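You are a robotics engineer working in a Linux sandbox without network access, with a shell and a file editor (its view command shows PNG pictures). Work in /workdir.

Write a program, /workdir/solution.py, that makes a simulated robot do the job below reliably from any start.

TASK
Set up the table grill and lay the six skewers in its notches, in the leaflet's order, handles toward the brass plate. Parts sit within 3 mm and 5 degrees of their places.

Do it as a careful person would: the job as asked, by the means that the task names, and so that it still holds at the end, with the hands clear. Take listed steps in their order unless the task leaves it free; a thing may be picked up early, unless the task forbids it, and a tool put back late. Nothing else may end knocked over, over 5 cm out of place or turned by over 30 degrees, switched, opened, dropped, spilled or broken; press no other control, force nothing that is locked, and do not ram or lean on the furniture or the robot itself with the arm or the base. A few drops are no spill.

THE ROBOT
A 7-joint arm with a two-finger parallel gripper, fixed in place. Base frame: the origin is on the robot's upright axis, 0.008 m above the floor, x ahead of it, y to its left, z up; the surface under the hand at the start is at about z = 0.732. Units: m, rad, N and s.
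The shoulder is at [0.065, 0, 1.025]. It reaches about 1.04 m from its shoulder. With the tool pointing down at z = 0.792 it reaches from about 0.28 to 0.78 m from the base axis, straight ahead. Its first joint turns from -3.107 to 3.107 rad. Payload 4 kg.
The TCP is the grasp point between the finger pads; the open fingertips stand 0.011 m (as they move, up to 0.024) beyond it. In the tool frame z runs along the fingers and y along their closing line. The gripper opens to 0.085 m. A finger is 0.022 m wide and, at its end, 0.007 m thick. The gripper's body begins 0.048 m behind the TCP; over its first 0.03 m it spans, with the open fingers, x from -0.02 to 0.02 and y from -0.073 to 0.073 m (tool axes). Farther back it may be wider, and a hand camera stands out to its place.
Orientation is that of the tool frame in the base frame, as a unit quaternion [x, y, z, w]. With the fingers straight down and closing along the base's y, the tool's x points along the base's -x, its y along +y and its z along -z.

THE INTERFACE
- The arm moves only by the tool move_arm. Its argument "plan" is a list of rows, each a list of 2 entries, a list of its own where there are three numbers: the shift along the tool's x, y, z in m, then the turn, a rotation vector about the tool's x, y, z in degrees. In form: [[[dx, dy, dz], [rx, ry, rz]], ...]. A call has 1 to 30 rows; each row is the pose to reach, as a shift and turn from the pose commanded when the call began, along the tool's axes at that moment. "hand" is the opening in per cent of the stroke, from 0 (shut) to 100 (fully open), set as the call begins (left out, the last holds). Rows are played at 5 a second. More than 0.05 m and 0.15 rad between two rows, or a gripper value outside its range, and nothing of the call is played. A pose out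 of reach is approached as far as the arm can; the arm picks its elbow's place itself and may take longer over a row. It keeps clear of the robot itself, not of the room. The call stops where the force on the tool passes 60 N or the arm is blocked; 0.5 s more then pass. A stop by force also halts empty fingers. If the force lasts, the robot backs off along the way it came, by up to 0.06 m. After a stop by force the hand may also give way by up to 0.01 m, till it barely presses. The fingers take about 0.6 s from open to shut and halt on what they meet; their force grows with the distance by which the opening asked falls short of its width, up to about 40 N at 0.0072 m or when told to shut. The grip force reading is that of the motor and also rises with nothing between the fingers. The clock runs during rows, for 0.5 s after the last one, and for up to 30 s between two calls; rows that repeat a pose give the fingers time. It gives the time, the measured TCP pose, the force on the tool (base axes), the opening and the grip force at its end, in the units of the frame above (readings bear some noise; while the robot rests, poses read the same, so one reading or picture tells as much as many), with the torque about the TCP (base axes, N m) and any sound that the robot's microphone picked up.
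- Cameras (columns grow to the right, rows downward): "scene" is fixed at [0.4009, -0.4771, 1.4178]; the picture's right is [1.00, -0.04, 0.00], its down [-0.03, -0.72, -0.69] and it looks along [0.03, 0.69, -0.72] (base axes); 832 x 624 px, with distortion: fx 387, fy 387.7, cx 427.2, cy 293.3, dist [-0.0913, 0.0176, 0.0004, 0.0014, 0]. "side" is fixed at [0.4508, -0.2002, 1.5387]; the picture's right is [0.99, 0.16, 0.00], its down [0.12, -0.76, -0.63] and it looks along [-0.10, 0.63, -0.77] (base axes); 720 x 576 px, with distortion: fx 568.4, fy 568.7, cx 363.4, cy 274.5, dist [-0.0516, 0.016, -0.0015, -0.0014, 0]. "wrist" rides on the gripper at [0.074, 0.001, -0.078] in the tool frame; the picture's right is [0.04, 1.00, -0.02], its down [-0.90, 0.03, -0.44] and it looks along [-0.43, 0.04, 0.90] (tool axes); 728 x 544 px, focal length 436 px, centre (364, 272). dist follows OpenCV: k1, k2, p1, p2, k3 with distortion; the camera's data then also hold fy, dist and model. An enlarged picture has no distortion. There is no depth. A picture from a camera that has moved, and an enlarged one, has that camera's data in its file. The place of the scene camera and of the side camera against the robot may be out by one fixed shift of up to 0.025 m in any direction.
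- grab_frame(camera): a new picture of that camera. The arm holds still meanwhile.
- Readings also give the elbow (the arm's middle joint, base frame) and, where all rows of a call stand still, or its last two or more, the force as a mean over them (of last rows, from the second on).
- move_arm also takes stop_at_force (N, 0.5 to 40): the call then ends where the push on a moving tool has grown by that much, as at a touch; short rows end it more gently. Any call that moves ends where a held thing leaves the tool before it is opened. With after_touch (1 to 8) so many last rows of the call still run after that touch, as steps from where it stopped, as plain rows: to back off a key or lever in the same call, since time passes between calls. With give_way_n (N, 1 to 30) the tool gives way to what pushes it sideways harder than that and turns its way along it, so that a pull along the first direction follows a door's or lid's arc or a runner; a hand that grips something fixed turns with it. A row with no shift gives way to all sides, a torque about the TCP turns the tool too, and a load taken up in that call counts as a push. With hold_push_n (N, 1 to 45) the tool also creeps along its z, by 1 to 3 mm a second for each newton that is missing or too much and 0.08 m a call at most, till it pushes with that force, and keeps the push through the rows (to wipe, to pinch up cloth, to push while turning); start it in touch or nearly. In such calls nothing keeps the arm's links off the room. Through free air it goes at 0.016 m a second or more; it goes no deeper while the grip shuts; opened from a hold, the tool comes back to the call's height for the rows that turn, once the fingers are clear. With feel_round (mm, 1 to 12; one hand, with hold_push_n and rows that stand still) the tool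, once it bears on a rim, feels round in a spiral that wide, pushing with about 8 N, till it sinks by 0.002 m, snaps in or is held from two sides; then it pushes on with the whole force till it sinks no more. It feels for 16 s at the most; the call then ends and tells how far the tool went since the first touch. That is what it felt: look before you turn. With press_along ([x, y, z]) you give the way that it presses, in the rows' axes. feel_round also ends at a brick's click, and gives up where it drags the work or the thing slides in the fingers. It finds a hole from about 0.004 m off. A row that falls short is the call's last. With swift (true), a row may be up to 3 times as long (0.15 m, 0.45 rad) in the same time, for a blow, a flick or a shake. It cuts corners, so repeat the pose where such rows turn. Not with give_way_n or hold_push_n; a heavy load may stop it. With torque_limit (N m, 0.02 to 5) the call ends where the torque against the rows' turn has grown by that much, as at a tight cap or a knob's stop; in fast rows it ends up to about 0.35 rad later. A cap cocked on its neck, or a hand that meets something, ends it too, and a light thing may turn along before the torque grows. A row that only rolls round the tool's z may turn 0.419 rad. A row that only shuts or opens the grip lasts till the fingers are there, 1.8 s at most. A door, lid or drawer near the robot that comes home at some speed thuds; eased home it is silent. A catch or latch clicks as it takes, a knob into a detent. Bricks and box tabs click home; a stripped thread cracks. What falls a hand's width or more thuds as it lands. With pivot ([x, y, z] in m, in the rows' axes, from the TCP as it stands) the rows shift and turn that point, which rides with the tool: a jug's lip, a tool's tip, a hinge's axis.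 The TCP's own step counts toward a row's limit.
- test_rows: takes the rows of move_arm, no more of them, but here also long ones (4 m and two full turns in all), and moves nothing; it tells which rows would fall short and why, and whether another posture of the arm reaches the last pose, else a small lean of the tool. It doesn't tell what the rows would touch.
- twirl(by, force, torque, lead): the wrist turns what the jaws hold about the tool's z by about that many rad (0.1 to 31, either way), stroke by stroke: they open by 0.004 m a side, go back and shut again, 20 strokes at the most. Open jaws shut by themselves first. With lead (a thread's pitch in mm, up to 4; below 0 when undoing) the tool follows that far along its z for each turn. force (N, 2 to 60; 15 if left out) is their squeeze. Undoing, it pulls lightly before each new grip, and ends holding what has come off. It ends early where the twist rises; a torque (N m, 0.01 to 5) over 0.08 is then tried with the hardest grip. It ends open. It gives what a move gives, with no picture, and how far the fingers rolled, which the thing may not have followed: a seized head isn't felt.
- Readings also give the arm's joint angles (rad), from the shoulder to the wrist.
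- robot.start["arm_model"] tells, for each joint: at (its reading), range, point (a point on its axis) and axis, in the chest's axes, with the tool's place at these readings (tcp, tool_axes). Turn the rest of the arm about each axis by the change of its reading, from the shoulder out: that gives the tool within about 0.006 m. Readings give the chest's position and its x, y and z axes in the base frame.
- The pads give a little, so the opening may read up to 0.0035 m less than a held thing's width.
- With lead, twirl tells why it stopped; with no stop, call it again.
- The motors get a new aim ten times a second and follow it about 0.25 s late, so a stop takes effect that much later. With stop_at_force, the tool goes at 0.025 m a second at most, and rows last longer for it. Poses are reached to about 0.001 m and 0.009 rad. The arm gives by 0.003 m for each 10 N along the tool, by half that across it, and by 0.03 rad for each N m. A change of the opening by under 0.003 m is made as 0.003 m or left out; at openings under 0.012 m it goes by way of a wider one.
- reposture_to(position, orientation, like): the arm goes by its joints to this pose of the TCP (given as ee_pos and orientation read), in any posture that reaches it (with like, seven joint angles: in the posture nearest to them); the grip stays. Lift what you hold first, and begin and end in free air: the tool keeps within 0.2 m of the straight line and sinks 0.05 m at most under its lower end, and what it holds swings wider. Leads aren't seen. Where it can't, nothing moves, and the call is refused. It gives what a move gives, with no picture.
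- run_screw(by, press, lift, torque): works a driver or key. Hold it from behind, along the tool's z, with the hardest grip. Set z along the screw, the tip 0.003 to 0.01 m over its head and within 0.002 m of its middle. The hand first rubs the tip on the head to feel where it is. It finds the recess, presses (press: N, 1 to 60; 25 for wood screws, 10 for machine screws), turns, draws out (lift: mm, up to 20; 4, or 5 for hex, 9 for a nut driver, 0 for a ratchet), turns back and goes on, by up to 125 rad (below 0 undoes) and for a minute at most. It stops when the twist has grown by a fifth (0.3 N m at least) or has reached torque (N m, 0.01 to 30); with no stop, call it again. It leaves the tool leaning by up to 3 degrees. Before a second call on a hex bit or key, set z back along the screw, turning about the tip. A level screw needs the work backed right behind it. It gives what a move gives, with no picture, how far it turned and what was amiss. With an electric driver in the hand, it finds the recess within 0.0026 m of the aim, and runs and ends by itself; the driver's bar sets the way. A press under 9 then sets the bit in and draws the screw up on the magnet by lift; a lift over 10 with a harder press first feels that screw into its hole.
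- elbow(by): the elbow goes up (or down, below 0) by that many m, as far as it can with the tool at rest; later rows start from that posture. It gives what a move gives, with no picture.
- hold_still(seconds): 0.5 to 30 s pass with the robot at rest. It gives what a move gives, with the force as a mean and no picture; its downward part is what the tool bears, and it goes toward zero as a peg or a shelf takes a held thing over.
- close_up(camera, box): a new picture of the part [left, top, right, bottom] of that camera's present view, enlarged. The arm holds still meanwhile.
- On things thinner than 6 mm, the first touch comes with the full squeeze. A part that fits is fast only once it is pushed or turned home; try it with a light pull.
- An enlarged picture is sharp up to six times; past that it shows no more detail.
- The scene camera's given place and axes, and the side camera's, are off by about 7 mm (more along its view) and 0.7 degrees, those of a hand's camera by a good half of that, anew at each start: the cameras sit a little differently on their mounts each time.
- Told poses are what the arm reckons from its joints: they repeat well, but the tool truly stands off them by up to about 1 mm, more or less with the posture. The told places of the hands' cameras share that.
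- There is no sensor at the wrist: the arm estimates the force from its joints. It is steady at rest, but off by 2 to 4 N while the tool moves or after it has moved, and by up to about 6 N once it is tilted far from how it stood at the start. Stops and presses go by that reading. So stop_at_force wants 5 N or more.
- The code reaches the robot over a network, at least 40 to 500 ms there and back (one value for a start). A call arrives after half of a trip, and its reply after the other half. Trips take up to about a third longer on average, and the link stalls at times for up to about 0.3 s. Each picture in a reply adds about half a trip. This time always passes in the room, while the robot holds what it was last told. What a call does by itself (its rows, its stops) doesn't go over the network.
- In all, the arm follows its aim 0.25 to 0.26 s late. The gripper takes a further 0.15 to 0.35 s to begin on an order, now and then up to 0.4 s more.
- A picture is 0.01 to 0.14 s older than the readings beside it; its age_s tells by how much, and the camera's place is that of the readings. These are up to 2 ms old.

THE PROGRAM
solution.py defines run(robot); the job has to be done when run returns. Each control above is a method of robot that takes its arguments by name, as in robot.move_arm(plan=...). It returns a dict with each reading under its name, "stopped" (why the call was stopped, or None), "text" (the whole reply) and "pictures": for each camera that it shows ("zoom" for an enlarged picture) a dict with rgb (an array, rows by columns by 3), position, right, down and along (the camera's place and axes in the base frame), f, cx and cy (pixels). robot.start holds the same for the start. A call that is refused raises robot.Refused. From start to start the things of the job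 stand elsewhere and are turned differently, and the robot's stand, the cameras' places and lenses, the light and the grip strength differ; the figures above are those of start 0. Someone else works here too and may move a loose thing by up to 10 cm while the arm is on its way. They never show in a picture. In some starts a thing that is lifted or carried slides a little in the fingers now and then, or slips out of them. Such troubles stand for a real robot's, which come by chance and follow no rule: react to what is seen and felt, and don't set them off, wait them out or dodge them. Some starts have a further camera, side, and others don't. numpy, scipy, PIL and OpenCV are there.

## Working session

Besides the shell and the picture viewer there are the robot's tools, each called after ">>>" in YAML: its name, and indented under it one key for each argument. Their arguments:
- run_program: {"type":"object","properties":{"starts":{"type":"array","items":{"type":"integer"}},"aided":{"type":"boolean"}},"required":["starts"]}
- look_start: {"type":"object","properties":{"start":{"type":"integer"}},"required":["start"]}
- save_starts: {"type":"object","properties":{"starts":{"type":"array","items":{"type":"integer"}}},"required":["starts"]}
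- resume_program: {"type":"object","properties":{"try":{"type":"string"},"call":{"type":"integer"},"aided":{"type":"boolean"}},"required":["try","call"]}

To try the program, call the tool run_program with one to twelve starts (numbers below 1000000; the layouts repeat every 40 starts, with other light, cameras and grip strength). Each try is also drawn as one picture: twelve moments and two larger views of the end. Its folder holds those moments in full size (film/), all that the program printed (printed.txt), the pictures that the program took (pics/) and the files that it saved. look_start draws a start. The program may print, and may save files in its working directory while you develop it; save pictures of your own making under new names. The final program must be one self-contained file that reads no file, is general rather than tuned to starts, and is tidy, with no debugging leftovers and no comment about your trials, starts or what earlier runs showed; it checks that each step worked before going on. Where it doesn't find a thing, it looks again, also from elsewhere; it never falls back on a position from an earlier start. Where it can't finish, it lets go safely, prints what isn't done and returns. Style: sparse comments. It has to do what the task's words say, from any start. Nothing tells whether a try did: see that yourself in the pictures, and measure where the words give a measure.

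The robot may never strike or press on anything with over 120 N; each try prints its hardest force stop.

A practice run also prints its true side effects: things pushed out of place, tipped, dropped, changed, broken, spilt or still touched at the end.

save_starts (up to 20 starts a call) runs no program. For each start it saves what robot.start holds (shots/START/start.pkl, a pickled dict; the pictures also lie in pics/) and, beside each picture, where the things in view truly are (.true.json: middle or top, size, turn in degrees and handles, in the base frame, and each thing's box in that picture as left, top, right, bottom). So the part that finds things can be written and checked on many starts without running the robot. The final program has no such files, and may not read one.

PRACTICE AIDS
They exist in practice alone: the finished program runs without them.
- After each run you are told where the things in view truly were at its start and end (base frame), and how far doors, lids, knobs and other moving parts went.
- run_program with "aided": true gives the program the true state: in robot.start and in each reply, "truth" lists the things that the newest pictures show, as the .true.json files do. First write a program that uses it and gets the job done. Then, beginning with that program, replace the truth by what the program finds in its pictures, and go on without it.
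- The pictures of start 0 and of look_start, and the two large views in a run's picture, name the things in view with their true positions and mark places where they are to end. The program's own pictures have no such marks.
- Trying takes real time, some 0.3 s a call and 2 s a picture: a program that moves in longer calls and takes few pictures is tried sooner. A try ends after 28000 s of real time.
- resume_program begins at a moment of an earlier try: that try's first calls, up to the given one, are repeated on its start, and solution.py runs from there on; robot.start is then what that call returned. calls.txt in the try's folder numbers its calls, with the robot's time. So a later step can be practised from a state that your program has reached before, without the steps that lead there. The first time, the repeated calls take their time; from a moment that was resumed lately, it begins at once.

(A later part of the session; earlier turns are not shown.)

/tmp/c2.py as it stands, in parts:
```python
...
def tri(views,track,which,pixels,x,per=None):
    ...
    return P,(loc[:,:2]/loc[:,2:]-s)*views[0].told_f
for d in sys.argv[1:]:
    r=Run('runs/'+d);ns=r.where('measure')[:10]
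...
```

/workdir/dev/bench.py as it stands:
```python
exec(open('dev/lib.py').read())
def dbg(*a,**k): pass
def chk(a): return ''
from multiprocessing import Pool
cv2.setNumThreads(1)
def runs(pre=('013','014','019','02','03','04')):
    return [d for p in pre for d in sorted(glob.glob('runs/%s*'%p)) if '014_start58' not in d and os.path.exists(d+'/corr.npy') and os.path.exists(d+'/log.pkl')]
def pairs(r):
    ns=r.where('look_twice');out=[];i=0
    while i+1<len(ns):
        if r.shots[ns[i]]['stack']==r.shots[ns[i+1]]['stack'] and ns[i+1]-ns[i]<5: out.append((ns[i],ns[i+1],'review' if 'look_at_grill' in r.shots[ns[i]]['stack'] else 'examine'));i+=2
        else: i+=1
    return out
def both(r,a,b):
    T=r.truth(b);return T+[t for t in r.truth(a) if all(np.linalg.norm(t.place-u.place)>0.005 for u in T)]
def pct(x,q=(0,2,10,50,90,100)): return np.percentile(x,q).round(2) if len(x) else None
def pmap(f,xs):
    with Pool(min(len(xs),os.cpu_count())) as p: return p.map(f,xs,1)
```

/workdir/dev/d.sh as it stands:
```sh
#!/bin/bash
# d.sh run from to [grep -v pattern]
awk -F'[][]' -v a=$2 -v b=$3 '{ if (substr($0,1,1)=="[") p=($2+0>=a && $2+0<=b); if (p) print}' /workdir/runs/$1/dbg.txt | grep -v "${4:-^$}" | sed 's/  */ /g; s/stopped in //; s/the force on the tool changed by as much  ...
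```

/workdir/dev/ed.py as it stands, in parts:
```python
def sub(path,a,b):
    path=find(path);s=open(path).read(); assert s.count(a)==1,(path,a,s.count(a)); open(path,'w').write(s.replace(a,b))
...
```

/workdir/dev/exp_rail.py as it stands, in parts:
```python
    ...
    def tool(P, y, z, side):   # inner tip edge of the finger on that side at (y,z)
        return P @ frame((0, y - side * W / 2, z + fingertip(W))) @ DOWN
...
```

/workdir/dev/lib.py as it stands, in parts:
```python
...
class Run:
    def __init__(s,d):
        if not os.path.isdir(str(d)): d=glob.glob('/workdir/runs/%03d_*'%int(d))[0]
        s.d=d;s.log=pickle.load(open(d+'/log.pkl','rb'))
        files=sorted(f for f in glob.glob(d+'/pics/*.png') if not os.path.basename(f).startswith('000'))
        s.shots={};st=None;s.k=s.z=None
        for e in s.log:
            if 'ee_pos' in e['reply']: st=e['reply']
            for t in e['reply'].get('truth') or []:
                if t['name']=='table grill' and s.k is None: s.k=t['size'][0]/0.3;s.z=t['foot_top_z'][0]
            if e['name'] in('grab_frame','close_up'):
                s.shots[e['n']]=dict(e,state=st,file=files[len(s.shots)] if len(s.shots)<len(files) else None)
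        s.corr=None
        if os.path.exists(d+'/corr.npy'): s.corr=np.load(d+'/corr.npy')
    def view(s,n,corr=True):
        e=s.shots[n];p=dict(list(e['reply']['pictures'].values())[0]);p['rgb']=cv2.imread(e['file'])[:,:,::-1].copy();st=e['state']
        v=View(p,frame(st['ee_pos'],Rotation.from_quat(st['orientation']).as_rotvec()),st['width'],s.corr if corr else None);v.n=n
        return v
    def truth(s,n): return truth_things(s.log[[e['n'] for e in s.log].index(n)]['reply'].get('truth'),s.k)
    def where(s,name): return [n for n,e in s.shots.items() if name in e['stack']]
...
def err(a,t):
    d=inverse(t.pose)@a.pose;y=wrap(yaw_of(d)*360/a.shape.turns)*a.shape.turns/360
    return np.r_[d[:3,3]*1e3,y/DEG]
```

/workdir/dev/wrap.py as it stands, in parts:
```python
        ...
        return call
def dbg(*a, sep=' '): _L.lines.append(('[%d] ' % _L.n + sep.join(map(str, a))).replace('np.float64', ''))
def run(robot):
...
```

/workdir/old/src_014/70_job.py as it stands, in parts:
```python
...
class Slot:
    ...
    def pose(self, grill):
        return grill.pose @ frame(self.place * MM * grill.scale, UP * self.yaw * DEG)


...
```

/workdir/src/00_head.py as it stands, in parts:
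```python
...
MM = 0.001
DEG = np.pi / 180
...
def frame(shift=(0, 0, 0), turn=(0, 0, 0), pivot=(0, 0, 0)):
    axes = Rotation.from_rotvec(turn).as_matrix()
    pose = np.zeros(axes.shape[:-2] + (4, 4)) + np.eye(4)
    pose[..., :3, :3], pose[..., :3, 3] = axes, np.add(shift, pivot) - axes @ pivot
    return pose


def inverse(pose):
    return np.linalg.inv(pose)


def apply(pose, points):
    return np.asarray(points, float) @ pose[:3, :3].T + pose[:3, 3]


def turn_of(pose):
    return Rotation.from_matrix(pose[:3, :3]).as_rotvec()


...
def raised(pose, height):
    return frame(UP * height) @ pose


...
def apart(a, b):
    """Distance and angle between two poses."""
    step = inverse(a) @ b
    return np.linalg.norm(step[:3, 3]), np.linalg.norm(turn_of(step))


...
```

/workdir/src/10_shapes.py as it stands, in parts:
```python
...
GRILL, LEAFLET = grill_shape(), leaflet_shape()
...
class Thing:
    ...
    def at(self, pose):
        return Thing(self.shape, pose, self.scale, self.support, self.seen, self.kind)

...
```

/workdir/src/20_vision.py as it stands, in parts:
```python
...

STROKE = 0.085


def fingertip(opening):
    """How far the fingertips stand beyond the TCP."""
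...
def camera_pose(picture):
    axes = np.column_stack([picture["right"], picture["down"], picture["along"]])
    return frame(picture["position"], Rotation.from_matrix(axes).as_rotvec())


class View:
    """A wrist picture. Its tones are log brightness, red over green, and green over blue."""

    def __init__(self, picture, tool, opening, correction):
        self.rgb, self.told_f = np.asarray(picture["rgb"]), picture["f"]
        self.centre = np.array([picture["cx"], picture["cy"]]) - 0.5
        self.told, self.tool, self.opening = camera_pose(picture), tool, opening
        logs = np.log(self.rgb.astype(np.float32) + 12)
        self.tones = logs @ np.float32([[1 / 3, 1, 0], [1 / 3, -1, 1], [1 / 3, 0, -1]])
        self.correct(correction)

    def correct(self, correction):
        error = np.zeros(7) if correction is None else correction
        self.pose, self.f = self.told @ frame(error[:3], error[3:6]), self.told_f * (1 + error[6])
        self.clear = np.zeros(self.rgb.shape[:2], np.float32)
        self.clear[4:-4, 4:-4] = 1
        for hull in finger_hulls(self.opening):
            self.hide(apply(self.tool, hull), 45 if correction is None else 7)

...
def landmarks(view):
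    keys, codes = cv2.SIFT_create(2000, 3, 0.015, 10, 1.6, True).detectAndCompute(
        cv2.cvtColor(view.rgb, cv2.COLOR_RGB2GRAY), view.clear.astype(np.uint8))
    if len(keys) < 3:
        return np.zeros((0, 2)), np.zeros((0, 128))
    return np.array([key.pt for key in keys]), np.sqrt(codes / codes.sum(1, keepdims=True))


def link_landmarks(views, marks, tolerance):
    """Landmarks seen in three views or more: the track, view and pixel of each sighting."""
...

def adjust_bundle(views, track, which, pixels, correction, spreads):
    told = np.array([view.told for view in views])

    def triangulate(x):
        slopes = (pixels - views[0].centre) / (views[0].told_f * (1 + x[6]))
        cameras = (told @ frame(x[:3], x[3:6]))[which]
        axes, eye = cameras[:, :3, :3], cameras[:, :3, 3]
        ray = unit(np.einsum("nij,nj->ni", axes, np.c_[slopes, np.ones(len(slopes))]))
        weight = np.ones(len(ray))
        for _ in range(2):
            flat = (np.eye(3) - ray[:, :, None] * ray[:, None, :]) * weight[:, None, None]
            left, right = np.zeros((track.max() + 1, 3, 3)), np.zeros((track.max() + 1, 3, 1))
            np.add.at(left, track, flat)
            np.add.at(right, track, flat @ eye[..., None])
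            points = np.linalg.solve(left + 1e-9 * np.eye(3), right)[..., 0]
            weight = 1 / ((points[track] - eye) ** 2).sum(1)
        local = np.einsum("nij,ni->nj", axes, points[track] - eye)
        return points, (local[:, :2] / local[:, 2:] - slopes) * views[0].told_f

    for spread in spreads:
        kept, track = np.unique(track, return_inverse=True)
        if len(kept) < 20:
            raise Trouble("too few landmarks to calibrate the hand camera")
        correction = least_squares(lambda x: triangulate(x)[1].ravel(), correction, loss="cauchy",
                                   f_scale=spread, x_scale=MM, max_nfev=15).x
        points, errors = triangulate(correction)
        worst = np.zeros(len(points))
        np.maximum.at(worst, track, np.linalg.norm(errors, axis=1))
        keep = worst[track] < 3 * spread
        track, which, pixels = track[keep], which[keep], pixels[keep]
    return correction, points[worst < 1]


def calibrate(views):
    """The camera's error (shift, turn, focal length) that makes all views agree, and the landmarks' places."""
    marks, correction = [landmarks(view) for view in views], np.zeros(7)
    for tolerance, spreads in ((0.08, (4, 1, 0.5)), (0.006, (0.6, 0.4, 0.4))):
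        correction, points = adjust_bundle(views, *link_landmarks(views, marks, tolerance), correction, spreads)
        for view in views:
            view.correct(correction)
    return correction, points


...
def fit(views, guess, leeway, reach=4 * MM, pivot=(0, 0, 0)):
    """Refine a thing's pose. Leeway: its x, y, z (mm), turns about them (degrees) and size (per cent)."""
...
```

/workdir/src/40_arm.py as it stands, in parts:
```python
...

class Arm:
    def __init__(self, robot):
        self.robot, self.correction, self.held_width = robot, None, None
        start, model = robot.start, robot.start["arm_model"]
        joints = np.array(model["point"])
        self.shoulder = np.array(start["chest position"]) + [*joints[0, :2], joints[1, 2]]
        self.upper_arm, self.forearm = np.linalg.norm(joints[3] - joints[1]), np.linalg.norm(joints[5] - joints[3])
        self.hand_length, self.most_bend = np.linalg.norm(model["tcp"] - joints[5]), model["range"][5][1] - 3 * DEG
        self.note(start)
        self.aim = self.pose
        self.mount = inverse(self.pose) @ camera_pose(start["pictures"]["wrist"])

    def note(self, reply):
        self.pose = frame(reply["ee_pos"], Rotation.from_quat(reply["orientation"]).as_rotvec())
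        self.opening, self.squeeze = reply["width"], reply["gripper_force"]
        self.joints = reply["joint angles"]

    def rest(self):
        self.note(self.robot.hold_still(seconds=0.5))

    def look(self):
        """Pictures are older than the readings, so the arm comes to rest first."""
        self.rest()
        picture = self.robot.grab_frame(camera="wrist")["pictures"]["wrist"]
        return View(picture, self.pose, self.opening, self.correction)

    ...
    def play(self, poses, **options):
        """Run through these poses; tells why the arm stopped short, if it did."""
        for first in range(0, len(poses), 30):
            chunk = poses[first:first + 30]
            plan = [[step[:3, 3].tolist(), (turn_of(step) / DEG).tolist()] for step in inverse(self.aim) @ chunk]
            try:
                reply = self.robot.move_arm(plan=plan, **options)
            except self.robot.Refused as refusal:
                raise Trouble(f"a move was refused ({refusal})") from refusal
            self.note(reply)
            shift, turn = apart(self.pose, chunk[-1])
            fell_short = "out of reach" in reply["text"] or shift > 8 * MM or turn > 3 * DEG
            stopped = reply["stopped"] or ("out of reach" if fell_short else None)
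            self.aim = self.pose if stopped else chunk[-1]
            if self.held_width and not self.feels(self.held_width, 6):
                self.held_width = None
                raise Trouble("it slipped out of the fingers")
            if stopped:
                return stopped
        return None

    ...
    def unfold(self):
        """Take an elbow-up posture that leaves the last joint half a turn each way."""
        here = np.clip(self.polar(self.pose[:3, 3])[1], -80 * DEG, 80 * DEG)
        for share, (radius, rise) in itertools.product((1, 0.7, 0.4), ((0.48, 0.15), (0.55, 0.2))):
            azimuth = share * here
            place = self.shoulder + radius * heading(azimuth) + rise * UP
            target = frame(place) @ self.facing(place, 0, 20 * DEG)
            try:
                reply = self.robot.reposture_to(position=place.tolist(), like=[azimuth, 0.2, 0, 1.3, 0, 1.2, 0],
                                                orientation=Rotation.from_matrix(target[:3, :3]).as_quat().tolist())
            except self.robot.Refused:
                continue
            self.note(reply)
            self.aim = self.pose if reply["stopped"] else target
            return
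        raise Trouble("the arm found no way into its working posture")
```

View /workdir/view/a.jpg

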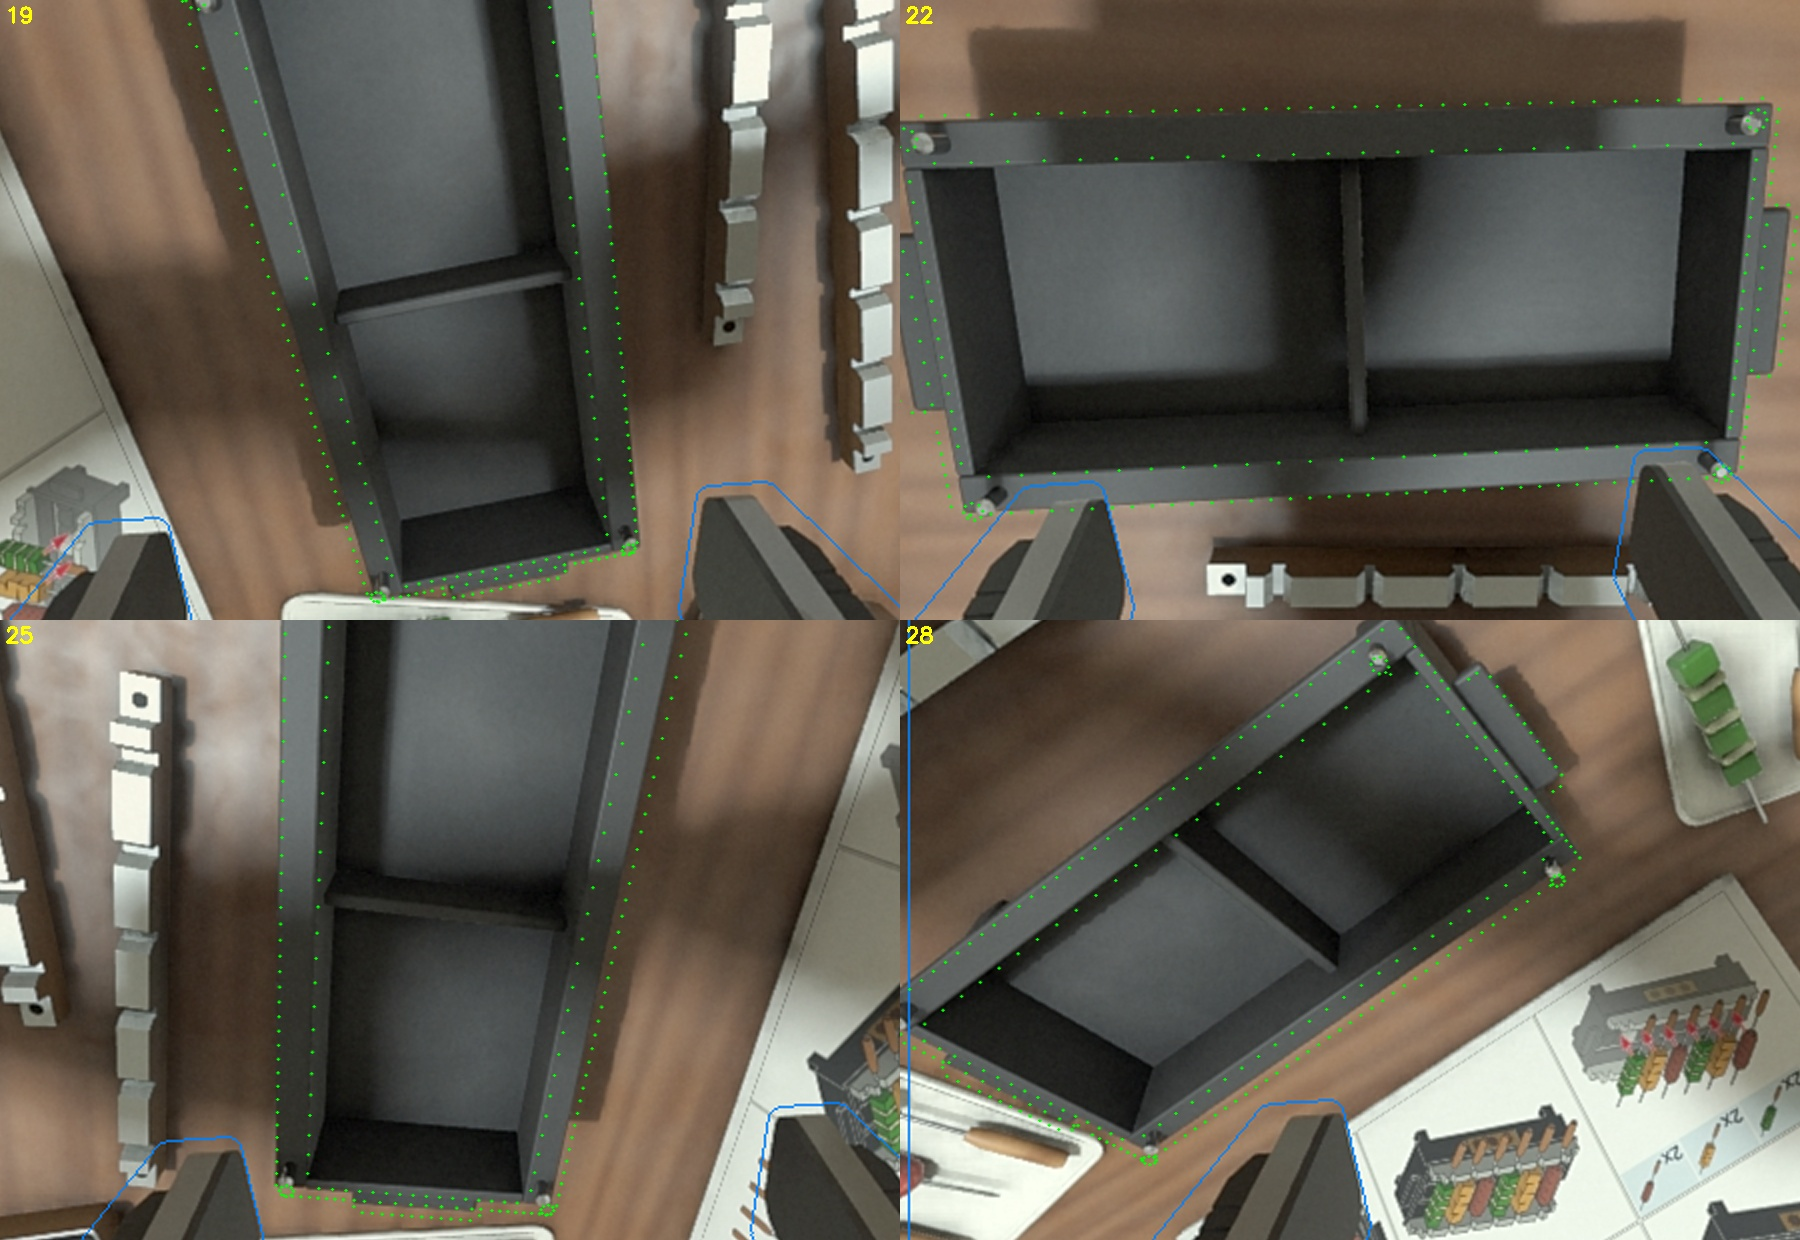

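```bash
cd /workdir && cat > /tmp/c4.py <<'E'
src=open('/tmp/c2.py').read();exec(src[:src.index('for d in sys.argv')])
for d in sys.argv[1:]:
    r=Run('runs/'+d);ns=r.where('measure')[:10]
    views=[r.view(n) for n in ns];marks=[landmarks(v) for v in views]
    track,which,pixels=link_landmarks(views,marks,0.012);_,track=np.unique(track,return_inverse=True)
    x=np.r_[r.corr,np.zeros(4)]
    def prune(e,lim):
        global track,which,pixels
        worst=np.zeros(track.max()+1);np.maximum.at(worst,track,np.linalg.norm(e,axis=1));k=worst[track]<lim
        track,which,pixels=track[k],which[k],pixels[k];_,track=np.unique(track,return_inverse=True)
    print(d,'tracks',track.max()+1,np.bincount(which))
    prune(tri(views,track,which,pixels,x)[1],5);print('tracks',track.max()+1,np.bincount(which))
    for name,idx in (('7',list(range(7))),('+pp',list(range(9))),('+k1',[0,1,2,3,4,5,6,9]),('all',list(range(11)))):
        y=x[idx]
        def X(y): x=np.zeros(11);x[idx]=y;return x
        for sp in (1,0.5): y=least_squares(lambda y:tri(views,track,which,pixels,X(y))[1].ravel(),y,loss='cauchy',f_scale=sp,x_scale=MM,max_nfev=20).x
        P,e=tri(views,track,which,pixels,X(y));n=np.linalg.norm(e,axis=1)
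        print(name,(X(y)*1e3).round(1),'med',np.median(n).round(2),np.array([np.median(n[which==i]) for i in range(10)]).round(2))
    def F(y): 
        x=np.r_[y[:7],np.zeros(4)];per=y[7:].reshape(-1,6)
        return np.r_[tri(views,track,which,pixels,x,per)[1].ravel(),(per/[.001,.001,.001,.002,.002,.002]).ravel()*0.2]
    y=least_squares(F,np.r_[x[:7],np.zeros(60)],loss='soft_l1',f_scale=0.3,x_scale=MM,max_nfev=20).x
    P,e=tri(views,track,which,pixels,np.r_[y[:7],np.zeros(4)],y[7:].reshape(-1,6));n=np.linalg.norm(e,axis=1)
    print('per',(y[:7]*1e3).round(1),np.median(n).round(2))
    for v,p in zip(views,y[7:].reshape(-1,6)): print(v.n,(p*1e3).round(1),' world',(v.pose[:3,:3]@p[:3]*1e3).round(1),(v.pose[:3,:3]@p[3:]*1e3).round(1))
E
python3 /tmp/c4.py 021_start60 021_start64 021_start66 2>&1 | sed 's/np.float64//g'
```

```text
021_start60 tracks 658 [238 333 161 223  86 226 308 353 340 215]
tracks 491 [169 255 117 157  45 159 234 288 266 163]
7 [ -2.   -4.   -1.1  -4.1   5.9 -13.1   0.8   0.    0.    0.    0. ] med 0.71 [0.57 0.6  0.54 1.22 1.33 0.53 0.39 0.6  1.04 0.99]
+pp [ -1.8  -4.2  -1.1  -3.7   6.1 -13.1   1.    0.3  -0.4   0.    0. ] med 0.7 [0.59 0.59 0.55 1.18 1.42 0.53 0.4  0.61 1.05 1.02]
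+k1 [ -2.   -4.   -1.1  -4.2   5.9 -13.1   1.    0.    0.    0.4   0. ] med 0.71 [0.57 0.6  0.55 1.21 1.34 0.54 0.39 0.6  1.04 0.99]
all [ -1.8  -4.   -1.3  -3.6   6.1 -13.    1.6   0.3  -0.3   0.7   0.8] med 0.7 [0.58 0.6  0.53 1.23 1.4  0.51 0.39 0.61 1.01 0.97]
per [-1.8 -1.  -3.7 -0.   5.1 -9.2  1.9] 0.26
10 [ 0.   0.7 -0.2  3.2  0.6 -0.6]  world [-0.2 -0.6  0.2] [ 2.7 -1.6  0.8]
13 [ 0.1 -0.6 -0.  -0.8 -0.1 -0.4]  world [0.5 0.3 0. ] [-0.4  0.7  0.4]
16 [ 0.2 -0.4  1.3 -0.9  0.3 -1.2]  world [ 0.4 -0.2 -1.3] [-0.5  0.9  1.2]
19 [-0.2 -1.  -0.1  1.7  1.1  1.9]  world [ 0.6 -0.7 -0.4] [-2.5  0.6 -1.1]
22 [-2.5  0.4  0.   1.2  2.7 -4.5]  world [-1.9  1.6 -0.1] [-0.5 -1.6  5.1]
25 [ 0.3  0.2  0.3 -0.2 -1.6  0.9]  world [ 0.4  0.1 -0.2] [-0.9  0.6 -1.5]
28 [ 0.1  0.4 -0.5 -0.9 -0.1  1.1]  world [ 0.  -0.   0.6] [ 0.7 -0.5 -1.2]
31 [-0.6 -0.2  0.6  0.5 -1.9  1.6]  world [ 0.4 -0.4 -0.7] [-0.7  0.6 -2.4]
34 [ 0.5  0.4 -0.8 -0.7  0.6  0. ]  world [-0.4  0.1  0.9] [ 0.8 -0.4  0.3]
37 [ 1.   0.1 -0.4 -2.4 -1.3 -0.3]  world [-0.6  0.8  0.5] [-0.  -2.7 -0.6]
021_start64 tracks 648 [205 340 169 239  72 255 330 316 384 182]
tracks 495 [131 264 120 172  37 188 268 274 319 129]
7 [-4.3 -1.  -3.2  3.2 -4.2  2.9 -1.7  0.   0.   0.   0. ] med 0.29 [0.4  0.3  0.32 0.31 0.68 0.36 0.21 0.25 0.2  0.3 ]
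+pp [-4.5 -0.8 -3.3  2.7 -4.6  2.9 -1.6 -0.4  0.4  0.   0. ] med 0.29 [0.38 0.33 0.35 0.3  0.65 0.35 0.21 0.27 0.21 0.28]
+k1 [-4.3 -1.  -3.2  3.1 -4.2  2.9 -1.7  0.   0.   0.2  0. ] med 0.29 [0.4  0.29 0.34 0.3  0.69 0.36 0.21 0.26 0.2  0.3 ]
all [-4.5 -0.8 -3.2  2.5 -4.5  2.9 -1.6 -0.4  0.5  0.4 -0.2] med 0.29 [0.4  0.33 0.36 0.3  0.66 0.36 0.21 0.27 0.21 0.27]
per [-4.2 -1.3 -4.   2.3 -4.9  4.5  1.7] 0.25
7 [-0.5  0.7  0.2  2.2  2.3  0.1]  world [-0.8 -0.4 -0.3] [ 1.1 -3.  -0.1]
10 [-0.1 -0.1 -0.1  0.6  0.3  0.2]  world [0.  0.1 0.1] [ 0.1 -0.7 -0.2]
13 [-0.4 -0.7  0.1 -1.5  0.6 -0.9]  world [ 0.6  0.5 -0.1] [-0.7  1.5  0.9]
16 [-0.  -0.2  0.2 -0.6 -0.3  0.2]  world [ 0.1 -0.1 -0.2] [ 0.6  0.1 -0.3]
19 [ 0.5 -0.  -0.  -1.3 -1.3 -0.9]  world [ 0.3 -0.4  0. ] [0.5 1.9 0.5]
22 [0.  0.1 0.5 0.1 0.6 0.4]  world [ 0.2 -0.2 -0.5] [ 0.6 -0.5 -0.1]
25 [-0.1 -0.2  0.2 -1.1  0.6  0.9]  world [-0.1 -0.  -0.3] [ 1.1 -0.8 -0.7]
28 [ 0.1  0.1 -0.3  1.  -1.1  0.5]  world [-0.   0.   0.3] [-0.9  0.9 -0.9]
31 [ 0.2 -0.  -0.2  0.1 -0.5  0.6]  world [-0.3  0.1  0.2] [-0.   0.2 -0.7]
34 [ 0.4  0.4 -0.5  0.7 -0.9 -1.1]  world [-0.1  0.3  0.7] [-1.5 -0.   0.6]
021_start66 tracks 817 [241 446 264 303 106 265 454 421 533 101]
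tracks 664 [181 375 219 249  62 204 378 363 451  58]
7 [-3.1  1.5  8.8  3.  -7.  -3.2 -0.8  0.   0.   0.   0. ] med 0.4 [0.52 0.43 0.37 0.55 0.76 0.56 0.31 0.35 0.31 0.7 ]
+pp [-2.6  1.5  9.2  2.5 -6.2 -3.2 -1.7  1.1  0.2  0.   0. ] med 0.39 [0.5  0.41 0.38 0.47 0.88 0.55 0.31 0.32 0.31 0.74]
+k1 [-3.1  1.5  9.   2.8 -7.  -3.2 -0.6  0.   0.   1.   0. ] med 0.4 [0.48 0.43 0.35 0.54 0.76 0.57 0.31 0.36 0.3  0.73]
all [-2.6  1.6  9.3  2.2 -6.  -3.1 -1.4  1.1  0.4  1.5  0.3] med 0.38 [0.52 0.4  0.36 0.46 0.88 0.54 0.32 0.32 0.29 0.78]
per [-3.7  0.4  9.5  0.9 -6.  -2.7  0.5] 0.32
10 [-0.3  0.6  0.1  2.2  1.   1.1]  world [-0.5 -0.4 -0.2] [ 1.7 -1.7 -1.1]
13 [-0.3  0.2  0.2  0.3  0.2  0.6]  world [-0.3  0.1 -0.2] [ 0.1 -0.3 -0.6]
16 [-0.1 -0.6 -0.1 -0.8 -0.6 -1.8]  world [0.6 0.2 0.2] [0.3 0.9 1.8]
19 [ 0.5 -0.4  0.1 -1.8 -0.3  0.1]  world [-0.3 -0.5 -0.2] [ 1.8  0.6 -0.1]
22 [-0.4 -0.5  0.1 -1.4  1.9  0.1]  world [ 0.2  0.6 -0.2] [-2.3 -0.   0.2]
25 [ 0.1  0.7 -0.2  0.6  0.4 -0.2]  world [ 0.5 -0.3  0.5] [0.6 0.3 0.3]
28 [ 0.1  0.6  0.   1.1 -0.4 -0. ]  world [0.5 0.2 0.3] [-0.5  1.1 -0. ]
31 [ 0.4  0.1 -0.4  0.4 -0.8  0.2]  world [-0.2  0.3  0.4] [-0.6  0.2 -0.6]
34 [ 0.2 -0.3  0.1 -0.  -0.7 -0.2]  world [-0.3  0.2 -0.2] [-0.6 -0.3 -0.4]
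37 [-0.3 -0.3  0.1 -0.3 -0.3 -0.1]  world [-0.1 -0.4 -0.2] [-0.  -0.4 -0.1]
```

```bash
cd /workdir && cat > /tmp/c5.py <<'E'
src=open('/tmp/c2.py').read();exec(src[:src.index('for d in sys.argv')])
def screws(r,q):
    m=r.log[0]['reply']['arm_model'];T=frame(r.log[0]['reply']['chest position']);out=[]
    for at,p,a,qq in zip(m['at'],m['point'],m['axis'],q):
        out.append((apply(T,p),T[:3,:3]@a));T=T@frame(turn=np.array(a)*(qq-at),pivot=p)
    return out,apply(T,m['tcp'])
def one(d):
    out=[]
    r=Run('runs/'+d);ns=r.where('measure')[:10]
    views=[r.view(n) for n in ns];marks=[landmarks(v) for v in views]
    S=[screws(r,r.shots[n]['state']['joint angles']) for n in ns]
    out.append(str([((s[1]-v.tool[:3,3])*1e3).round(1) for s,v in zip(S,views)][::3]))
    track,which,pixels=link_landmarks(views,marks,0.012);_,track=np.unique(track,return_inverse=True)
    x=np.r_[r.corr,np.zeros(4)]
    e=tri(views,track,which,pixels,x)[1]
    worst=np.zeros(track.max()+1);np.maximum.at(worst,track,np.linalg.norm(e,axis=1));k=worst[track]<4
    track,which,pixels=track[k],which[k],pixels[k];_,track=np.unique(track,return_inverse=True)
    def per(dq):
        P=[]
        for v,(s,_) in zip(views,S):
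            t=sum(q*np.cross(a,v.pose[:3,3]-p) for q,(p,a) in zip(dq,s));w=sum(q*a for q,(p,a) in zip(dq,s))
            P.append(np.r_[t@v.pose[:3,:3],w@v.pose[:3,:3]])
        return np.array(P)
    def F(y): return np.r_[tri(views,track,which,pixels,np.r_[y[:7],np.zeros(4)],per(y[7:]))[1].ravel(),y[7:]/0.01*0.3]
    y=least_squares(F,np.r_[x[:7],np.zeros(7)],loss='soft_l1',f_scale=0.3,x_scale=MM,max_nfev=20).x
    n=np.linalg.norm(F(y)[:-7].reshape(-1,2),axis=1)
    out.append('%s %.2f -> %.2f %s %s'%(d,np.median(np.linalg.norm(e[k],axis=1)),np.median(n),(y*1e3).round(1),np.array([np.median(n[which==i]) for i in range(10)]).round(2)))
    return '\n'.join(out)
print('\n'.join(pmap(one,sys.argv[1:])))
E
python3 /tmp/c5.py 021_start60 020_start60 021_start64 021_start66 2>&1 | sed 's/np.float64//g'
```

```text
[array([0.1, 0.6, 0.6]), array([0.3, 0.6, 0. ]), array([ 0.5, -0.6, -0.6]), array([ 0.8,  0.4, -0.1])]
021_start60 0.70 -> 0.26 [ -2.   -1.   -4.4   0.6   4.7 -12.9  -0.7  37.8   0.1  -3.   -0.6   7.5  -1.3  -8.7] [0.41 0.27 0.37 0.27 0.69 0.29 0.2  0.21 0.21 0.28]
[array([ 0.7,  0. , -0.7]), array([ 0.2, -0. , -0.1]), array([ 0. ,  0.6, -0.3]), array([ 0.6,  0. , -0.6])]
020_start60 0.72 -> 0.30 [  3.8  -2.   -3.2  -4.7 -26.4  49.7  -1.6  32.3   0.2  -3.7  -0.1   8.4  -0.8  60.1] [0.44 0.3  0.41 0.36 0.62 0.34 0.3  0.24 0.23 0.29]
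[array([-0.2, -0.4, -0.3]), array([ 0.2, -0.3,  0.5]), array([-0.4, -0.4,  0.1]), array([-0. , -0.1,  0.2])]
021_start64 0.28 -> 0.27 [-3.7 -0.7 -3.6  3.2 -7.5  9.7 -1.6 -4.8  0.1  0.1  0.1  0.5 -0.7  6.9] [0.39 0.3  0.33 0.28 0.6  0.33 0.21 0.25 0.2  0.28]
[array([-0.3,  0.1,  0.1]), array([ 0.4, -0.1, -0.3]), array([-0.8,  0.2, -0.5]), array([-0.8,  0.1, -0.4])]
021_start66 0.39 -> 0.35 [ -8.1   0.7  10.    2.   16.6 -62.6  -0.8  16.6  -1.9  -2.5   1.2   0.4   1.  -64.8] [0.44 0.37 0.32 0.4  0.58 0.52 0.29 0.3  0.28 0.5 ]
```

```bash
cd /workdir && cat dev/ed.py && cat > /tmp/e1.py <<'E'
exec(open('dev/ed.py').read())
sub('vision','''    def __init__(self, picture, tool, opening, correction):
        self.rgb, self.told_f = np.asarray(picture["rgb"]), picture["f"]
        self.centre = np.array([picture["cx"], picture["cy"]]) - 0.5
        self.told, self.tool, self.opening = camera_pose(picture), tool, opening
''','''    def __init__(self, picture, tool, screws, opening, correction):
        self.rgb, self.told_f = np.asarray(picture["rgb"]), picture["f"]
        self.centre = np.array([picture["cx"], picture["cy"]]) - 0.5
        self.told, self.told_tool, self.screws, self.opening = camera_pose(picture), tool, screws, opening
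''')
sub('vision','''        error = np.zeros(7) if correction is None else correction
        self.pose, self.f = self.told @ frame(error[:3], error[3:6]), self.told_f * (1 + error[6])
        self.clear''','''        bias = joint_bias(self.screws, correction)
        self.pose, self.tool = bias @ self.told @ frame(correction[:3], correction[3:6]), bias @ self.told_tool
        self.f = self.told_f * (1 + correction[6])
        self.clear''')
sub('vision','45 if correction is None else 7','7 if correction.any() else 45')
sub('vision','''class View:''','''def joint_bias(screws, correction):
    """How far the hand stands off its told pose because the zeros of the joints are off."""
    twist = correction[7:] @ screws
    return frame(twist[..., :3], twist[..., 3:])


class View:''')
sub('vision','''STROKE = 0.085
''','''STROKE = 0.085
# A correction holds the camera's shift, turn and change of focal length, and the zeros of joints 2 to 6.
UNCORRECTED = np.zeros(12)
''')
sub('vision','''    told = np.array([view.told for view in views])
''','''    told, screws = np.array([view.told for view in views]), np.array([view.screws for view in views])
''')
sub('vision','cameras = (told @ frame','cameras = (joint_bias(screws, x) @ told @ frame')
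sub('vision','''        correction = least_squares(lambda x: triangulate(x)[1].ravel(), correction, loss="cauchy",
                                   f_scale=spread, x_scale=MM, max_nfev=15).x
''','''        correction = least_squares(lambda x: np.r_[triangulate(x)[1].ravel(), np.tile(PRIOR * x[7:], 100)], correction,
                                   loss="cauchy", f_scale=spread, x_scale=MM, max_nfev=15).x
''')
sub('vision','''    """The camera's error (shift, turn, focal length) that makes all views agree, and the landmarks' places."""
    marks, correction = [landmarks(view) for view in views], np.zeros(7)''','''    """The correction that makes all views agree, and the landmarks' places."""
    marks, correction = [landmarks(view) for view in views], UNCORRECTED''')
sub('vision','def adjust_bundle','PRIOR = 20\n\n\ndef adjust_bundle')
sub('arm','''        self.robot, self.correction, self.held_width = robot, None, None
''','''        self.robot, self.correction, self.held_width = robot, UNCORRECTED, None
''')
sub('arm','''        self.note(start)
        self.aim = self.pose
        self.mount''','''        self.note(start)
        self.command = self.told
        self.mount''')
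sub('arm','''    def note(self, reply):
        self.pose = frame(reply["ee_pos"], Rotation.from_quat(reply["orientation"]).as_rotvec())
        self.opening, self.squeeze = reply["width"], reply["gripper_force"]
        self.joints = reply["joint angles"]
''','''    def note(self, reply):
        self.told = frame(reply["ee_pos"], Rotation.from_quat(reply["orientation"]).as_rotvec())
        self.opening, self.squeeze, self.joints = reply["width"], reply["gripper_force"], reply["joint angles"]
        self.screws = joint_screws(self.robot.start, self.joints)

    @property
    def pose(self):
        return joint_bias(self.screws, self.correction) @ self.told

    @property
    def aim(self):
        return joint_bias(self.screws, self.correction) @ self.command
''')
sub('arm','class Arm:','''def joint_screws(start, joints):
    """The motion that each of joints 2 to 6 gives the hand in this posture, in the base frame."""
    model, link, screws = start["arm_model"], frame(start["chest position"]), []
    for angle, at, point, axis in zip(joints, model["at"], model["point"], model["axis"]):
        direction = link[:3, :3] @ axis
        screws.append([*np.cross(apply(link, point), direction), *direction])
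        link = link @ frame(turn=np.multiply(axis, angle - at), pivot=point)
    return np.array(screws[1:6])


class Arm:''')
sub('arm','View(picture, self.pose, self.opening','View(picture, self.told, self.screws, self.opening')
sub('arm','''            chunk = poses[first:first + 30]
            plan = [[step[:3, 3].tolist(), (turn_of(step) / DEG).tolist()] for step in inverse(self.aim) @ chunk]
''','''            chunk = commands[first:first + 30]
            plan = [[step[:3, 3].tolist(), (turn_of(step) / DEG).tolist()] for step in inverse(self.command) @ chunk]
''')
sub('arm','''        for first in range(0, len(poses), 30):
''','''        commands = self.command @ inverse(self.aim) @ poses
        for first in range(0, len(poses), 30):
''')
sub('arm','apart(self.pose, chunk[-1])','apart(self.told, chunk[-1])')
sub('arm','self.aim = self.pose if stopped else chunk[-1]','self.command = self.told if stopped else chunk[-1]')
sub('arm','self.aim = self.pose if reply["stopped"] else target','self.command = self.told if reply["stopped"] else target')
s=open('dev/lib.py').read()
s=s.replace("st['width'],s.corr if corr else None)","joint_screws(s.log[0]['reply'],st['joint angles']),st['width'],s.corr if corr else UNCORRECTED)")
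s=s.replace("s.corr=np.load(d+'/corr.npy')","s.corr=np.r_[np.load(d+'/corr.npy'),np.zeros(5)][:12]\n        if os.path.exists(d+'/corr2.npy'): s.corr=np.load(d+'/corr2.npy')")
open('dev/lib.py','w').write(s)
E
python3 /tmp/e1.py; grep -n "\.aim = \|\.pose = " src/*.py | grep -i "arm\." ; cat > /tmp/c6.py <<'E'
exec(open('dev/bench.py').read())
def one(d):
    global PRIOR,landmarks
    r=Run(d);ns=r.where('measure')[:10]
    g=[t for t in r.truth(ns[4]) if t.shape is GRILL][0];out=[];s=d[5:]
    memo={};lm=landmarks
    def cached(v):
        if v.n not in memo: memo[v.n]=lm(v)
        return memo[v.n]
    landmarks=cached
    for PRIOR in (None,50,15,4):
        views=[r.view(n,False) for n in ns]
        if PRIOR: c,pts=calibrate(views)
        else:
            c=np.r_[np.load(d+'/corr.npy'),np.zeros(5)][:12]
            for v in views: v.correct(c)
        f=max((fit(views[3:],fit(views[:6],g.at(raised(g.pose,h)),(20,20,20,0,0,10,5),6*MM),(5,5,5,0,0,2,2),2*MM) for h in (-.004,0,.004)),key=lambda t:t.support)
        out.append([f.support,*err(f,g)[:3],(f.scale/g.scale-1)*1e3])
        s+=' | %.2f z%5.1f'%(f.support,out[-1][3])
        if PRIOR==15: cc=c
    landmarks=lm
    print(s,(cc[7:]*1e3).round(1),flush=True);return out
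R=np.array(pmap(one,runs(('019','02'))))
print(R.mean(0).round(3),R.std(0).round(3),sep='\n')
E
time python3 /tmp/c6.py
```

```text
def sub(path,a,b):
    path=find(path);s=open(path).read(); assert s.count(a)==1,(path,a,s.count(a)); open(path,'w').write(s.replace(a,b))
def cut(path,a,b,new):
    path=find(path);s=open(path).read(); i=s.index(a); j=s.index(b,i) if b else len(s); open(path,'w').write(s[:i]+new+s[j:])
def find(p):
    import glob
    return p if '/' in p else glob.glob('/workdir/src/*%s.py'%p)[0]
019_start42 | 0.85 z  1.0 | 0.86 z  1.0 | 0.86 z  0.9 | 0.86 z  0.9 [ 0.7  1.6 -0.8  1.   0.2]
019_start43 | 0.84 z  1.5 | 0.86 z  1.3 | 0.86 z  1.5 | 0.86 z  1.6 [-1.6  0.1  0.3 -0.4  1.6]
019_start45 | 0.86 z -0.2 | 0.86 z -0.3 | 0.86 z -0.3 | 0.86 z -0.3 [ 0.2  0.1  0.1 -0.7 -0.9]
019_start49 | 0.83 z -0.6 | 0.84 z -1.3 | 0.84 z -1.4 | 0.84 z -1.4 [ 1.8 -0.1  1.1 -0.1  0. ]
019_start51 | 0.86 z  0.3 | 0.86 z -0.0 | 0.87 z -0.3 | 0.87 z -0.4 [ 0.5  0.5 -0.2  0.9  1.5]
019_start58 | 0.85 z -1.5 | 0.84 z -0.1 | 0.84 z  1.0 | 0.84 z  1.3 [-2.9 -0.9 -1.3 -0.   2.4]
019_start54 | 0.87 z -1.1 | 0.87 z  0.3 | 0.86 z  1.2 | 0.86 z  1.4 [-3.4  0.4 -0.1 -0.2 -2.3]
019_start72 | 0.86 z -0.6 | 0.86 z  0.9 | 0.86 z  1.2 | 0.86 z  1.2 [-0.9 -0.7 -0.9  0.1 -0.2]
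020_start47 | 0.86 z -0.5 | 0.86 z -0.1 | 0.86 z -0.0 | 0.86 z -0.0 [-0.7 -0.8  0.3 -0.  -0.6]
020_start50 | 0.82 z  0.6 | 0.88 z  0.3 | 0.88 z  0.5 | 0.88 z  0.5 [-0.4 -2.6 -1.4 -3.   3.9]
020_start52 | 0.85 z -1.0 | 0.87 z -1.7 | 0.87 z -1.9 | 0.87 z -1.9 [ 1.9  1.4  0.5 -0.3 -1.1]
020_start53 | 0.84 z -0.9 | 0.86 z -0.5 | 0.86 z -0.4 | 0.86 z -0.4 [-0.9  0.   0.8  1.5 -1.6]
020_start59 | 0.86 z -0.2 | 0.87 z -0.0 | 0.87 z -0.1 | 0.87 z -0.1 [ 1.1 -0.2 -0.8  0.2  0.6]
020_start56 | 0.87 z -0.3 | 0.87 z -0.4 | 0.87 z -0.4 | 0.87 z -0.4 [ 0.5  0.2 -0.1 -0.3  0.6]
020_start60 | 0.72 z -6.9 | 0.84 z -3.9 | 0.84 z -3.9 | 0.84 z -3.9 [ 1.6 -3.3 -0.7  8.6  0.4]
020_start61 | 0.84 z  0.6 | 0.85 z -0.3 | 0.85 z -0.3 | 0.85 z -0.3 [-0.9  0.5  0.8 -1.1  0.7]
020_start72 | 0.85 z -0.3 | 0.84 z  0.9 | 0.84 z  0.9 | 0.84 z  0.9 [ 0.2 -0.6 -0.9 -0.  -0.6]
020_start63 | 0.83 z -1.7 | 0.84 z  0.0 | 0.84 z  0.2 | 0.84 z  0.2 [-0.6  1.3 -0.1 -0.9 -0.2]
021_start60 | 0.69 z -4.5 | 0.87 z -1.2 | 0.87 z -1.0 | 0.87 z -1.0 [ 0.1 -3.4 -0.7  7.7 -1. ]
021_start64 | 0.86 z -0.7 | 0.87 z -0.5 | 0.87 z -0.5 | 0.87 z -0.5 [ 0.3  0.1 -0.1  0.6 -0.5]
021_start65 | 0.86 z  0.6 | 0.87 z  0.6 | 0.87 z  0.4 | 0.87 z  0.4 [ 1.1  0.  -1.2 -0.8  0.9]
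021_start66 | 0.80 z  0.8 | 0.81 z  0.7 | 0.81 z  0.8 | 0.81 z  0.8 [-2.3 -2.6  1.4  0.3  0.5]
021_start67 | 0.87 z -1.3 | 0.87 z -1.2 | 0.87 z -1.2 | 0.87 z -1.2 [ 0.2 -1.  -0.2 -0.7 -0.1]
021_start68 | 0.87 z  0.0 | 0.87 z -0.5 | 0.87 z -0.4 | 0.87 z -0.4 [-0.8 -0.8  0.6  0.9 -0.3]
021_start69 | 0.88 z -1.3 | 0.88 z -0.7 | 0.88 z -0.5 | 0.88 z -0.5 [-1.4  0.6  0.1 -0.1  0.1]
021_start70 | 0.85 z  0.1 | 0.84 z -0.8 | 0.84 z -0.9 | 0.84 z -0.9 [ 0.4  0.4 -0.  -1.7  0.3]
021_start71 | 0.87 z  0.1 | 0.87 z -0.6 | 0.87 z -0.8 | 0.87 z -0.8 [ 1.3  0.6  0.3  0.5 -0.4]
021_start73 | 0.87 z -1.2 | 0.87 z -1.9 | 0.87 z -2.2 | 0.87 z -2.2 [ 2.5 -0.2 -0.6 -0.6  0.3]
[[ 0.842  0.042  0.101 -0.688  3.069]
 [ 0.859 -0.158  0.061 -0.351  2.991]
 [ 0.858 -0.195  0.059 -0.274  2.978]
 [ 0.858 -0.202  0.058 -0.258  2.982]]
[[0.042 0.534 0.656 1.636 1.518]
 [0.015 0.807 0.659 1.054 1.239]
 [0.015 0.905 0.698 1.157 1.259]
 [0.015 0.919 0.704 1.181 1.263]]
real	5m33.875s
user	10m59.780s
sys	0m1.753s
```

```bash
cd /workdir && python3 - <<'E'
exec(open('dev/ed.py').read())
sub('vision','PRIOR = 20\n\n\ndef adjust_bundle','def adjust_bundle')
sub('vision','''        correction = least_squares(lambda x: np.r_[triangulate(x)[1].ravel(), np.tile(PRIOR * x[7:], 100)], correction,
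                                   loss="cauchy", f_scale=spread, x_scale=MM, max_nfev=15).x
''','''        correction = least_squares(misfit, correction, loss="cauchy", f_scale=spread, x_scale=MM, max_nfev=15).x
''')
sub('vision','''    for spread in spreads:
''','''    def misfit(x):
        """The landmarks' errors in pixels, and a weak pull of the joints' zeros toward nought."""
        return np.r_[triangulate(x)[1].ravel(), np.tile(50 * x[7:], 100)]

    for spread in spreads:
''')
E
dev/d.sh 021_start65 365 480 | cut -c1-200
```

```text
[365] down [[-0.2, 0.2, -0.3], [-0.2, 0.2, -0.2]] slant 0
[365] gap -0.2
[374] grill grill s0.91 v1.00 err[ 1.5 0.4 0.6 -0.2]
[374] review skewer 1 (mince) [-0.2 -0.2 0. ] [ 0. -0. -0.2] mince s0.75 v1.00 err[ 0.1 -1.1 -0.3 -0.4] tilt8
[374] review skewer 2 (chicken) [ 0.1 -0.8 -0. ] [ 0. -0. -0.1] chicken s0.69 v1.00 err[-0. -1.2 -0.3 -0.3] tilt9
[374] review skewer 3 (pepper) [ 0.1 -0.3 -0. ] [-0. -0. -0.2] pepper s0.70 v1.00 err[ 0.2 -1.1 -0.3 -0.4] tilt8
[380] examine mince s0.78 v1.00 err[-0.5 -0.4 -0.2 0.1]
[380] == skewer 4 (mince) mince s0.78 v1.00 err[-0.5 -0.4 -0.2 0.1]
[380] grasp cost 18.1 yaw 0 [-6. -7.] [14. 2. 19.] 25
[384] still there mince s0.75 v1.00 err[ 0.5 -0.7 -0.2 0.1]
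[387] still there mince s0.75 v0.68 err[ 0.2 -0.5 -0.2 0.2]
[388] STOP row 1: the held thing left the tool; the commanded pose is ['take', 'pinch', 'grip', 'play']
[388] pinch 0.9 0.0191 0.6
[388] width 0.0191 0.6 [-0.1 -0.1 0.6]
[397] TROUBLE it slipped out of the fingers
[404] grill grill s0.90 v1.00 err[ 1.5 0.6 0.6 -0.2]
[404] review skewer 1 (mince) [-0.2 -0.3 -0. ] [ 0. -0. -0.2] mince s0.77 v1.00 err[ 0.3 -1.1 -0.3 -0.4] tilt8
[404] review skewer 2 (chicken) [ 0.3 -0.5 -0. ] [ 0. -0. 0.] chicken s0.68 v1.00 err[ 0.4 -0.9 -0.3 -0.2] tilt9
[404] review skewer 3 (pepper) [ 0. -0.2 -0. ] [ 0. -0. -0.2] pepper s0.70 v1.00 err[ 0.3 -0.9 -0.3 -0.4] tilt8
[404] review skewer 4 (mince) [ 2.1 -0.4 -0. ] [-0. -0. 0.] mince s0.36 v1.00 err[ 2.3 -39.2 -0.3 -0.1] tilt8 WRONG KIND
[410] examine mince s0.59 v1.00 err[-1.4 -0.9 -4.3 -0.2]
[410] seek
 mince s0.59 v1.00 err[-1.4 -0.9 -4.3 -0.2]
 mince s0.59 v1.00 err[-1.4 -0.9 -4.3 -0.2]
 mince s0.72 v1.00 err[-11.1 22.7 -25.9 -1.8] tilt8
 mince s0.67 v1.00 err[ -8.3 27.5 -31.6 -9.3] tilt8
[410] == skewer 4 (mince) mince s0.72 v1.00 err[-11.1 22.7 -25.9 -1.8] tilt8
[410] grasp cost 66.4 yaw 4 [ 30. -12.] [-38. 6. 25.] 28
[410] grasp cost 7.1 yaw 0 [30. 0.] [-117. 0. 21.] 23
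[414] still there mince s0.27 v1.00 err[-10.5 22.3 -25.8 -2. ] tilt8
[416] TROUBLE it is no longer where it was seen
[423] grill grill s0.90 v1.00 err[ 1.6 0.4 0.6 -0.2]
[423] review skewer 1 (mince) [-0.3 -0.2 -0. ] [ 0. -0. -0.2] mince s0.78 v1.00 err[ 0. -1.1 -0.3 -0.4] tilt8
[423] review skewer 2 (chicken) [-0.1 -0.6 -0. ] [ 0. -0. -0.1] chicken s0.67 v1.00 err[-0.2 -1.1 -0.3 -0.3] tilt9
[423] review skewer 3 (pepper) [ 0. -0.3 -0. ] [-0. -0. -0.2] pepper s0.68 v1.00 err[ 0.1 -1.2 -0.3 -0.4] tilt8
[423] review skewer 4 (mince) [ 2. -0.4 -0. ] [-0. -0. -0.] mince s0.38 v1.00 err[ 2. -39.4 -0.3 -0.2] tilt8 WRONG KIND
[429] examine mince s0.37 v1.00 err[ 1.2 23.9 -21.8 -1.5] tilt8
[429] seek
 mince s0.73 v0.84 err[-0.8 -0.6 -4.3 -0.3]
 mince s0.78 v0.84 err[ 0.7 2.7 -0.2 -0.4]
[429] == skewer 4 (mince) mince s0.78 v0.84 err[ 0.7 2.7 -0.2 -0.4]
[429] grasp cost 16.6 yaw 0 [0. 0.] [11. 0. 17.] 25
[433] still there mince s0.44 v0.99 err[ 0.6 1.2 -0.2 0.2]
[436] still there mince s0.34 v0.51 err[ 0.5 2.2 -0.2 -0.4]
[438] TROUBLE it is no longer where it was seen
[445] grill grill s0.89 v1.00 err[ 1.5 0.4 0.6 -0.2]
[445] review skewer 1 (mince) [-0.3 0. -0. ] [ 0. -0. -0.2] mince s0.76 v1.00 err[ 0. -0.8 -0.3 -0.4] tilt8
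[445] review skewer 2 (chicken) [-0.1 -0.5 -0. ] [ 0. -0. -0.2] chicken s0.70 v1.00 err[-0.2 -1. -0.3 -0.4] tilt9
[445] review skewer 3 (pepper) [ 0.1 -0.2 -0. ] [-0. -0. -0.1] pepper s0.68 v1.00 err[ 0.2 -1. -0.3 -0.3] tilt8
[445] review skewer 4 (mince) [ 2.1 -0.3 -0. ] [-0. -0. -0.1] mince s0.37 v1.00 err[ 2.1 -39.2 -0.3 -0.2] tilt8 WRONG KIND
[451] examine mince s0.47 v1.00 err[ 0.5 1.2 2.6 -1.8]
[451] seek
 mince s0.58 v1.00 err[-2.3 -0.9 -4.3 -0.3]
 mince s0.58 v1.00 err[-2.3 -0.9 -4.3 -0.3]
[451] == skewer 4 (mince) mince s0.58 v1.00 err[-2.3 -0.9 -4.3 -0.3]
[451] grasp cost 22.5 yaw 0 [-6. -7.] [14. 2. 19.] 25
[455] still there mince s0.43 v1.00 err[-3.3 -0.2 -4.3 -0. ]
[456] STOP row 11: force ['take', 'approach', 'move', 'play']
[458] TROUBLE the fingers met something
[465] grill grill s0.90 v1.00 err[ 1.6 0.4 0.6 -0.2]
[465] review skewer 1 (mince) [-0.2 -0.1 -0. ] [ 0. -0. -0.2] mince s0.77 v1.00 err[ 0.1 -1.1 -0.3 -0.4] tilt8
[465] review skewer 2 (chicken) [ 0.1 -0.5 -0. ] [ 0. -0. -0.1] chicken s0.69 v1.00 err[ 0. -1. -0.3 -0.3] tilt9
[465] review skewer 3 (pepper) [ 0. -0.1 -0. ] [-0. -0. -0.1] pepper s0.69 v1.00 err[ 0.1 -1. -0.3 -0.3] tilt8
[465] review skewer 4 (mince) [ 1.9 -0.2 -0. ] [ 0. -0. -0.] mince s0.38 v1.00 err[ 1.9 -39.2 -0.3 -0.2] tilt8 WRONG KIND
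[471] examine mince s0.58 v1.00 err[-2.3 -0.9 -4.3 -0.4]
[471] seek
 mince s0.59 v1.00 err[-2.4 -0.3 -4.3 -0. ]
 mince s0.59 v1.00 err[-2.4 -0.3 -4.3 -0. ]
[471] == skewer 4 (mince) mince s0.59 v1.00 err[-2.4 -0.3 -4.3 -0. ]
[471] grasp cost 17.4 yaw 0 [-6. -7.] [14. 2. 19.] 25
[475] still there mince s0.47 v1.00 err[-3.6 -0.1 -4.3 -0.1]
[478] still there mince s0.43 v0.71 err[-2.7 -1.3 -4.3 -0.3]
[479] pinch 0.9 0.0195 0.4
[480] width 0.0195 0.6 [-0.2 0.5 2.7]
```

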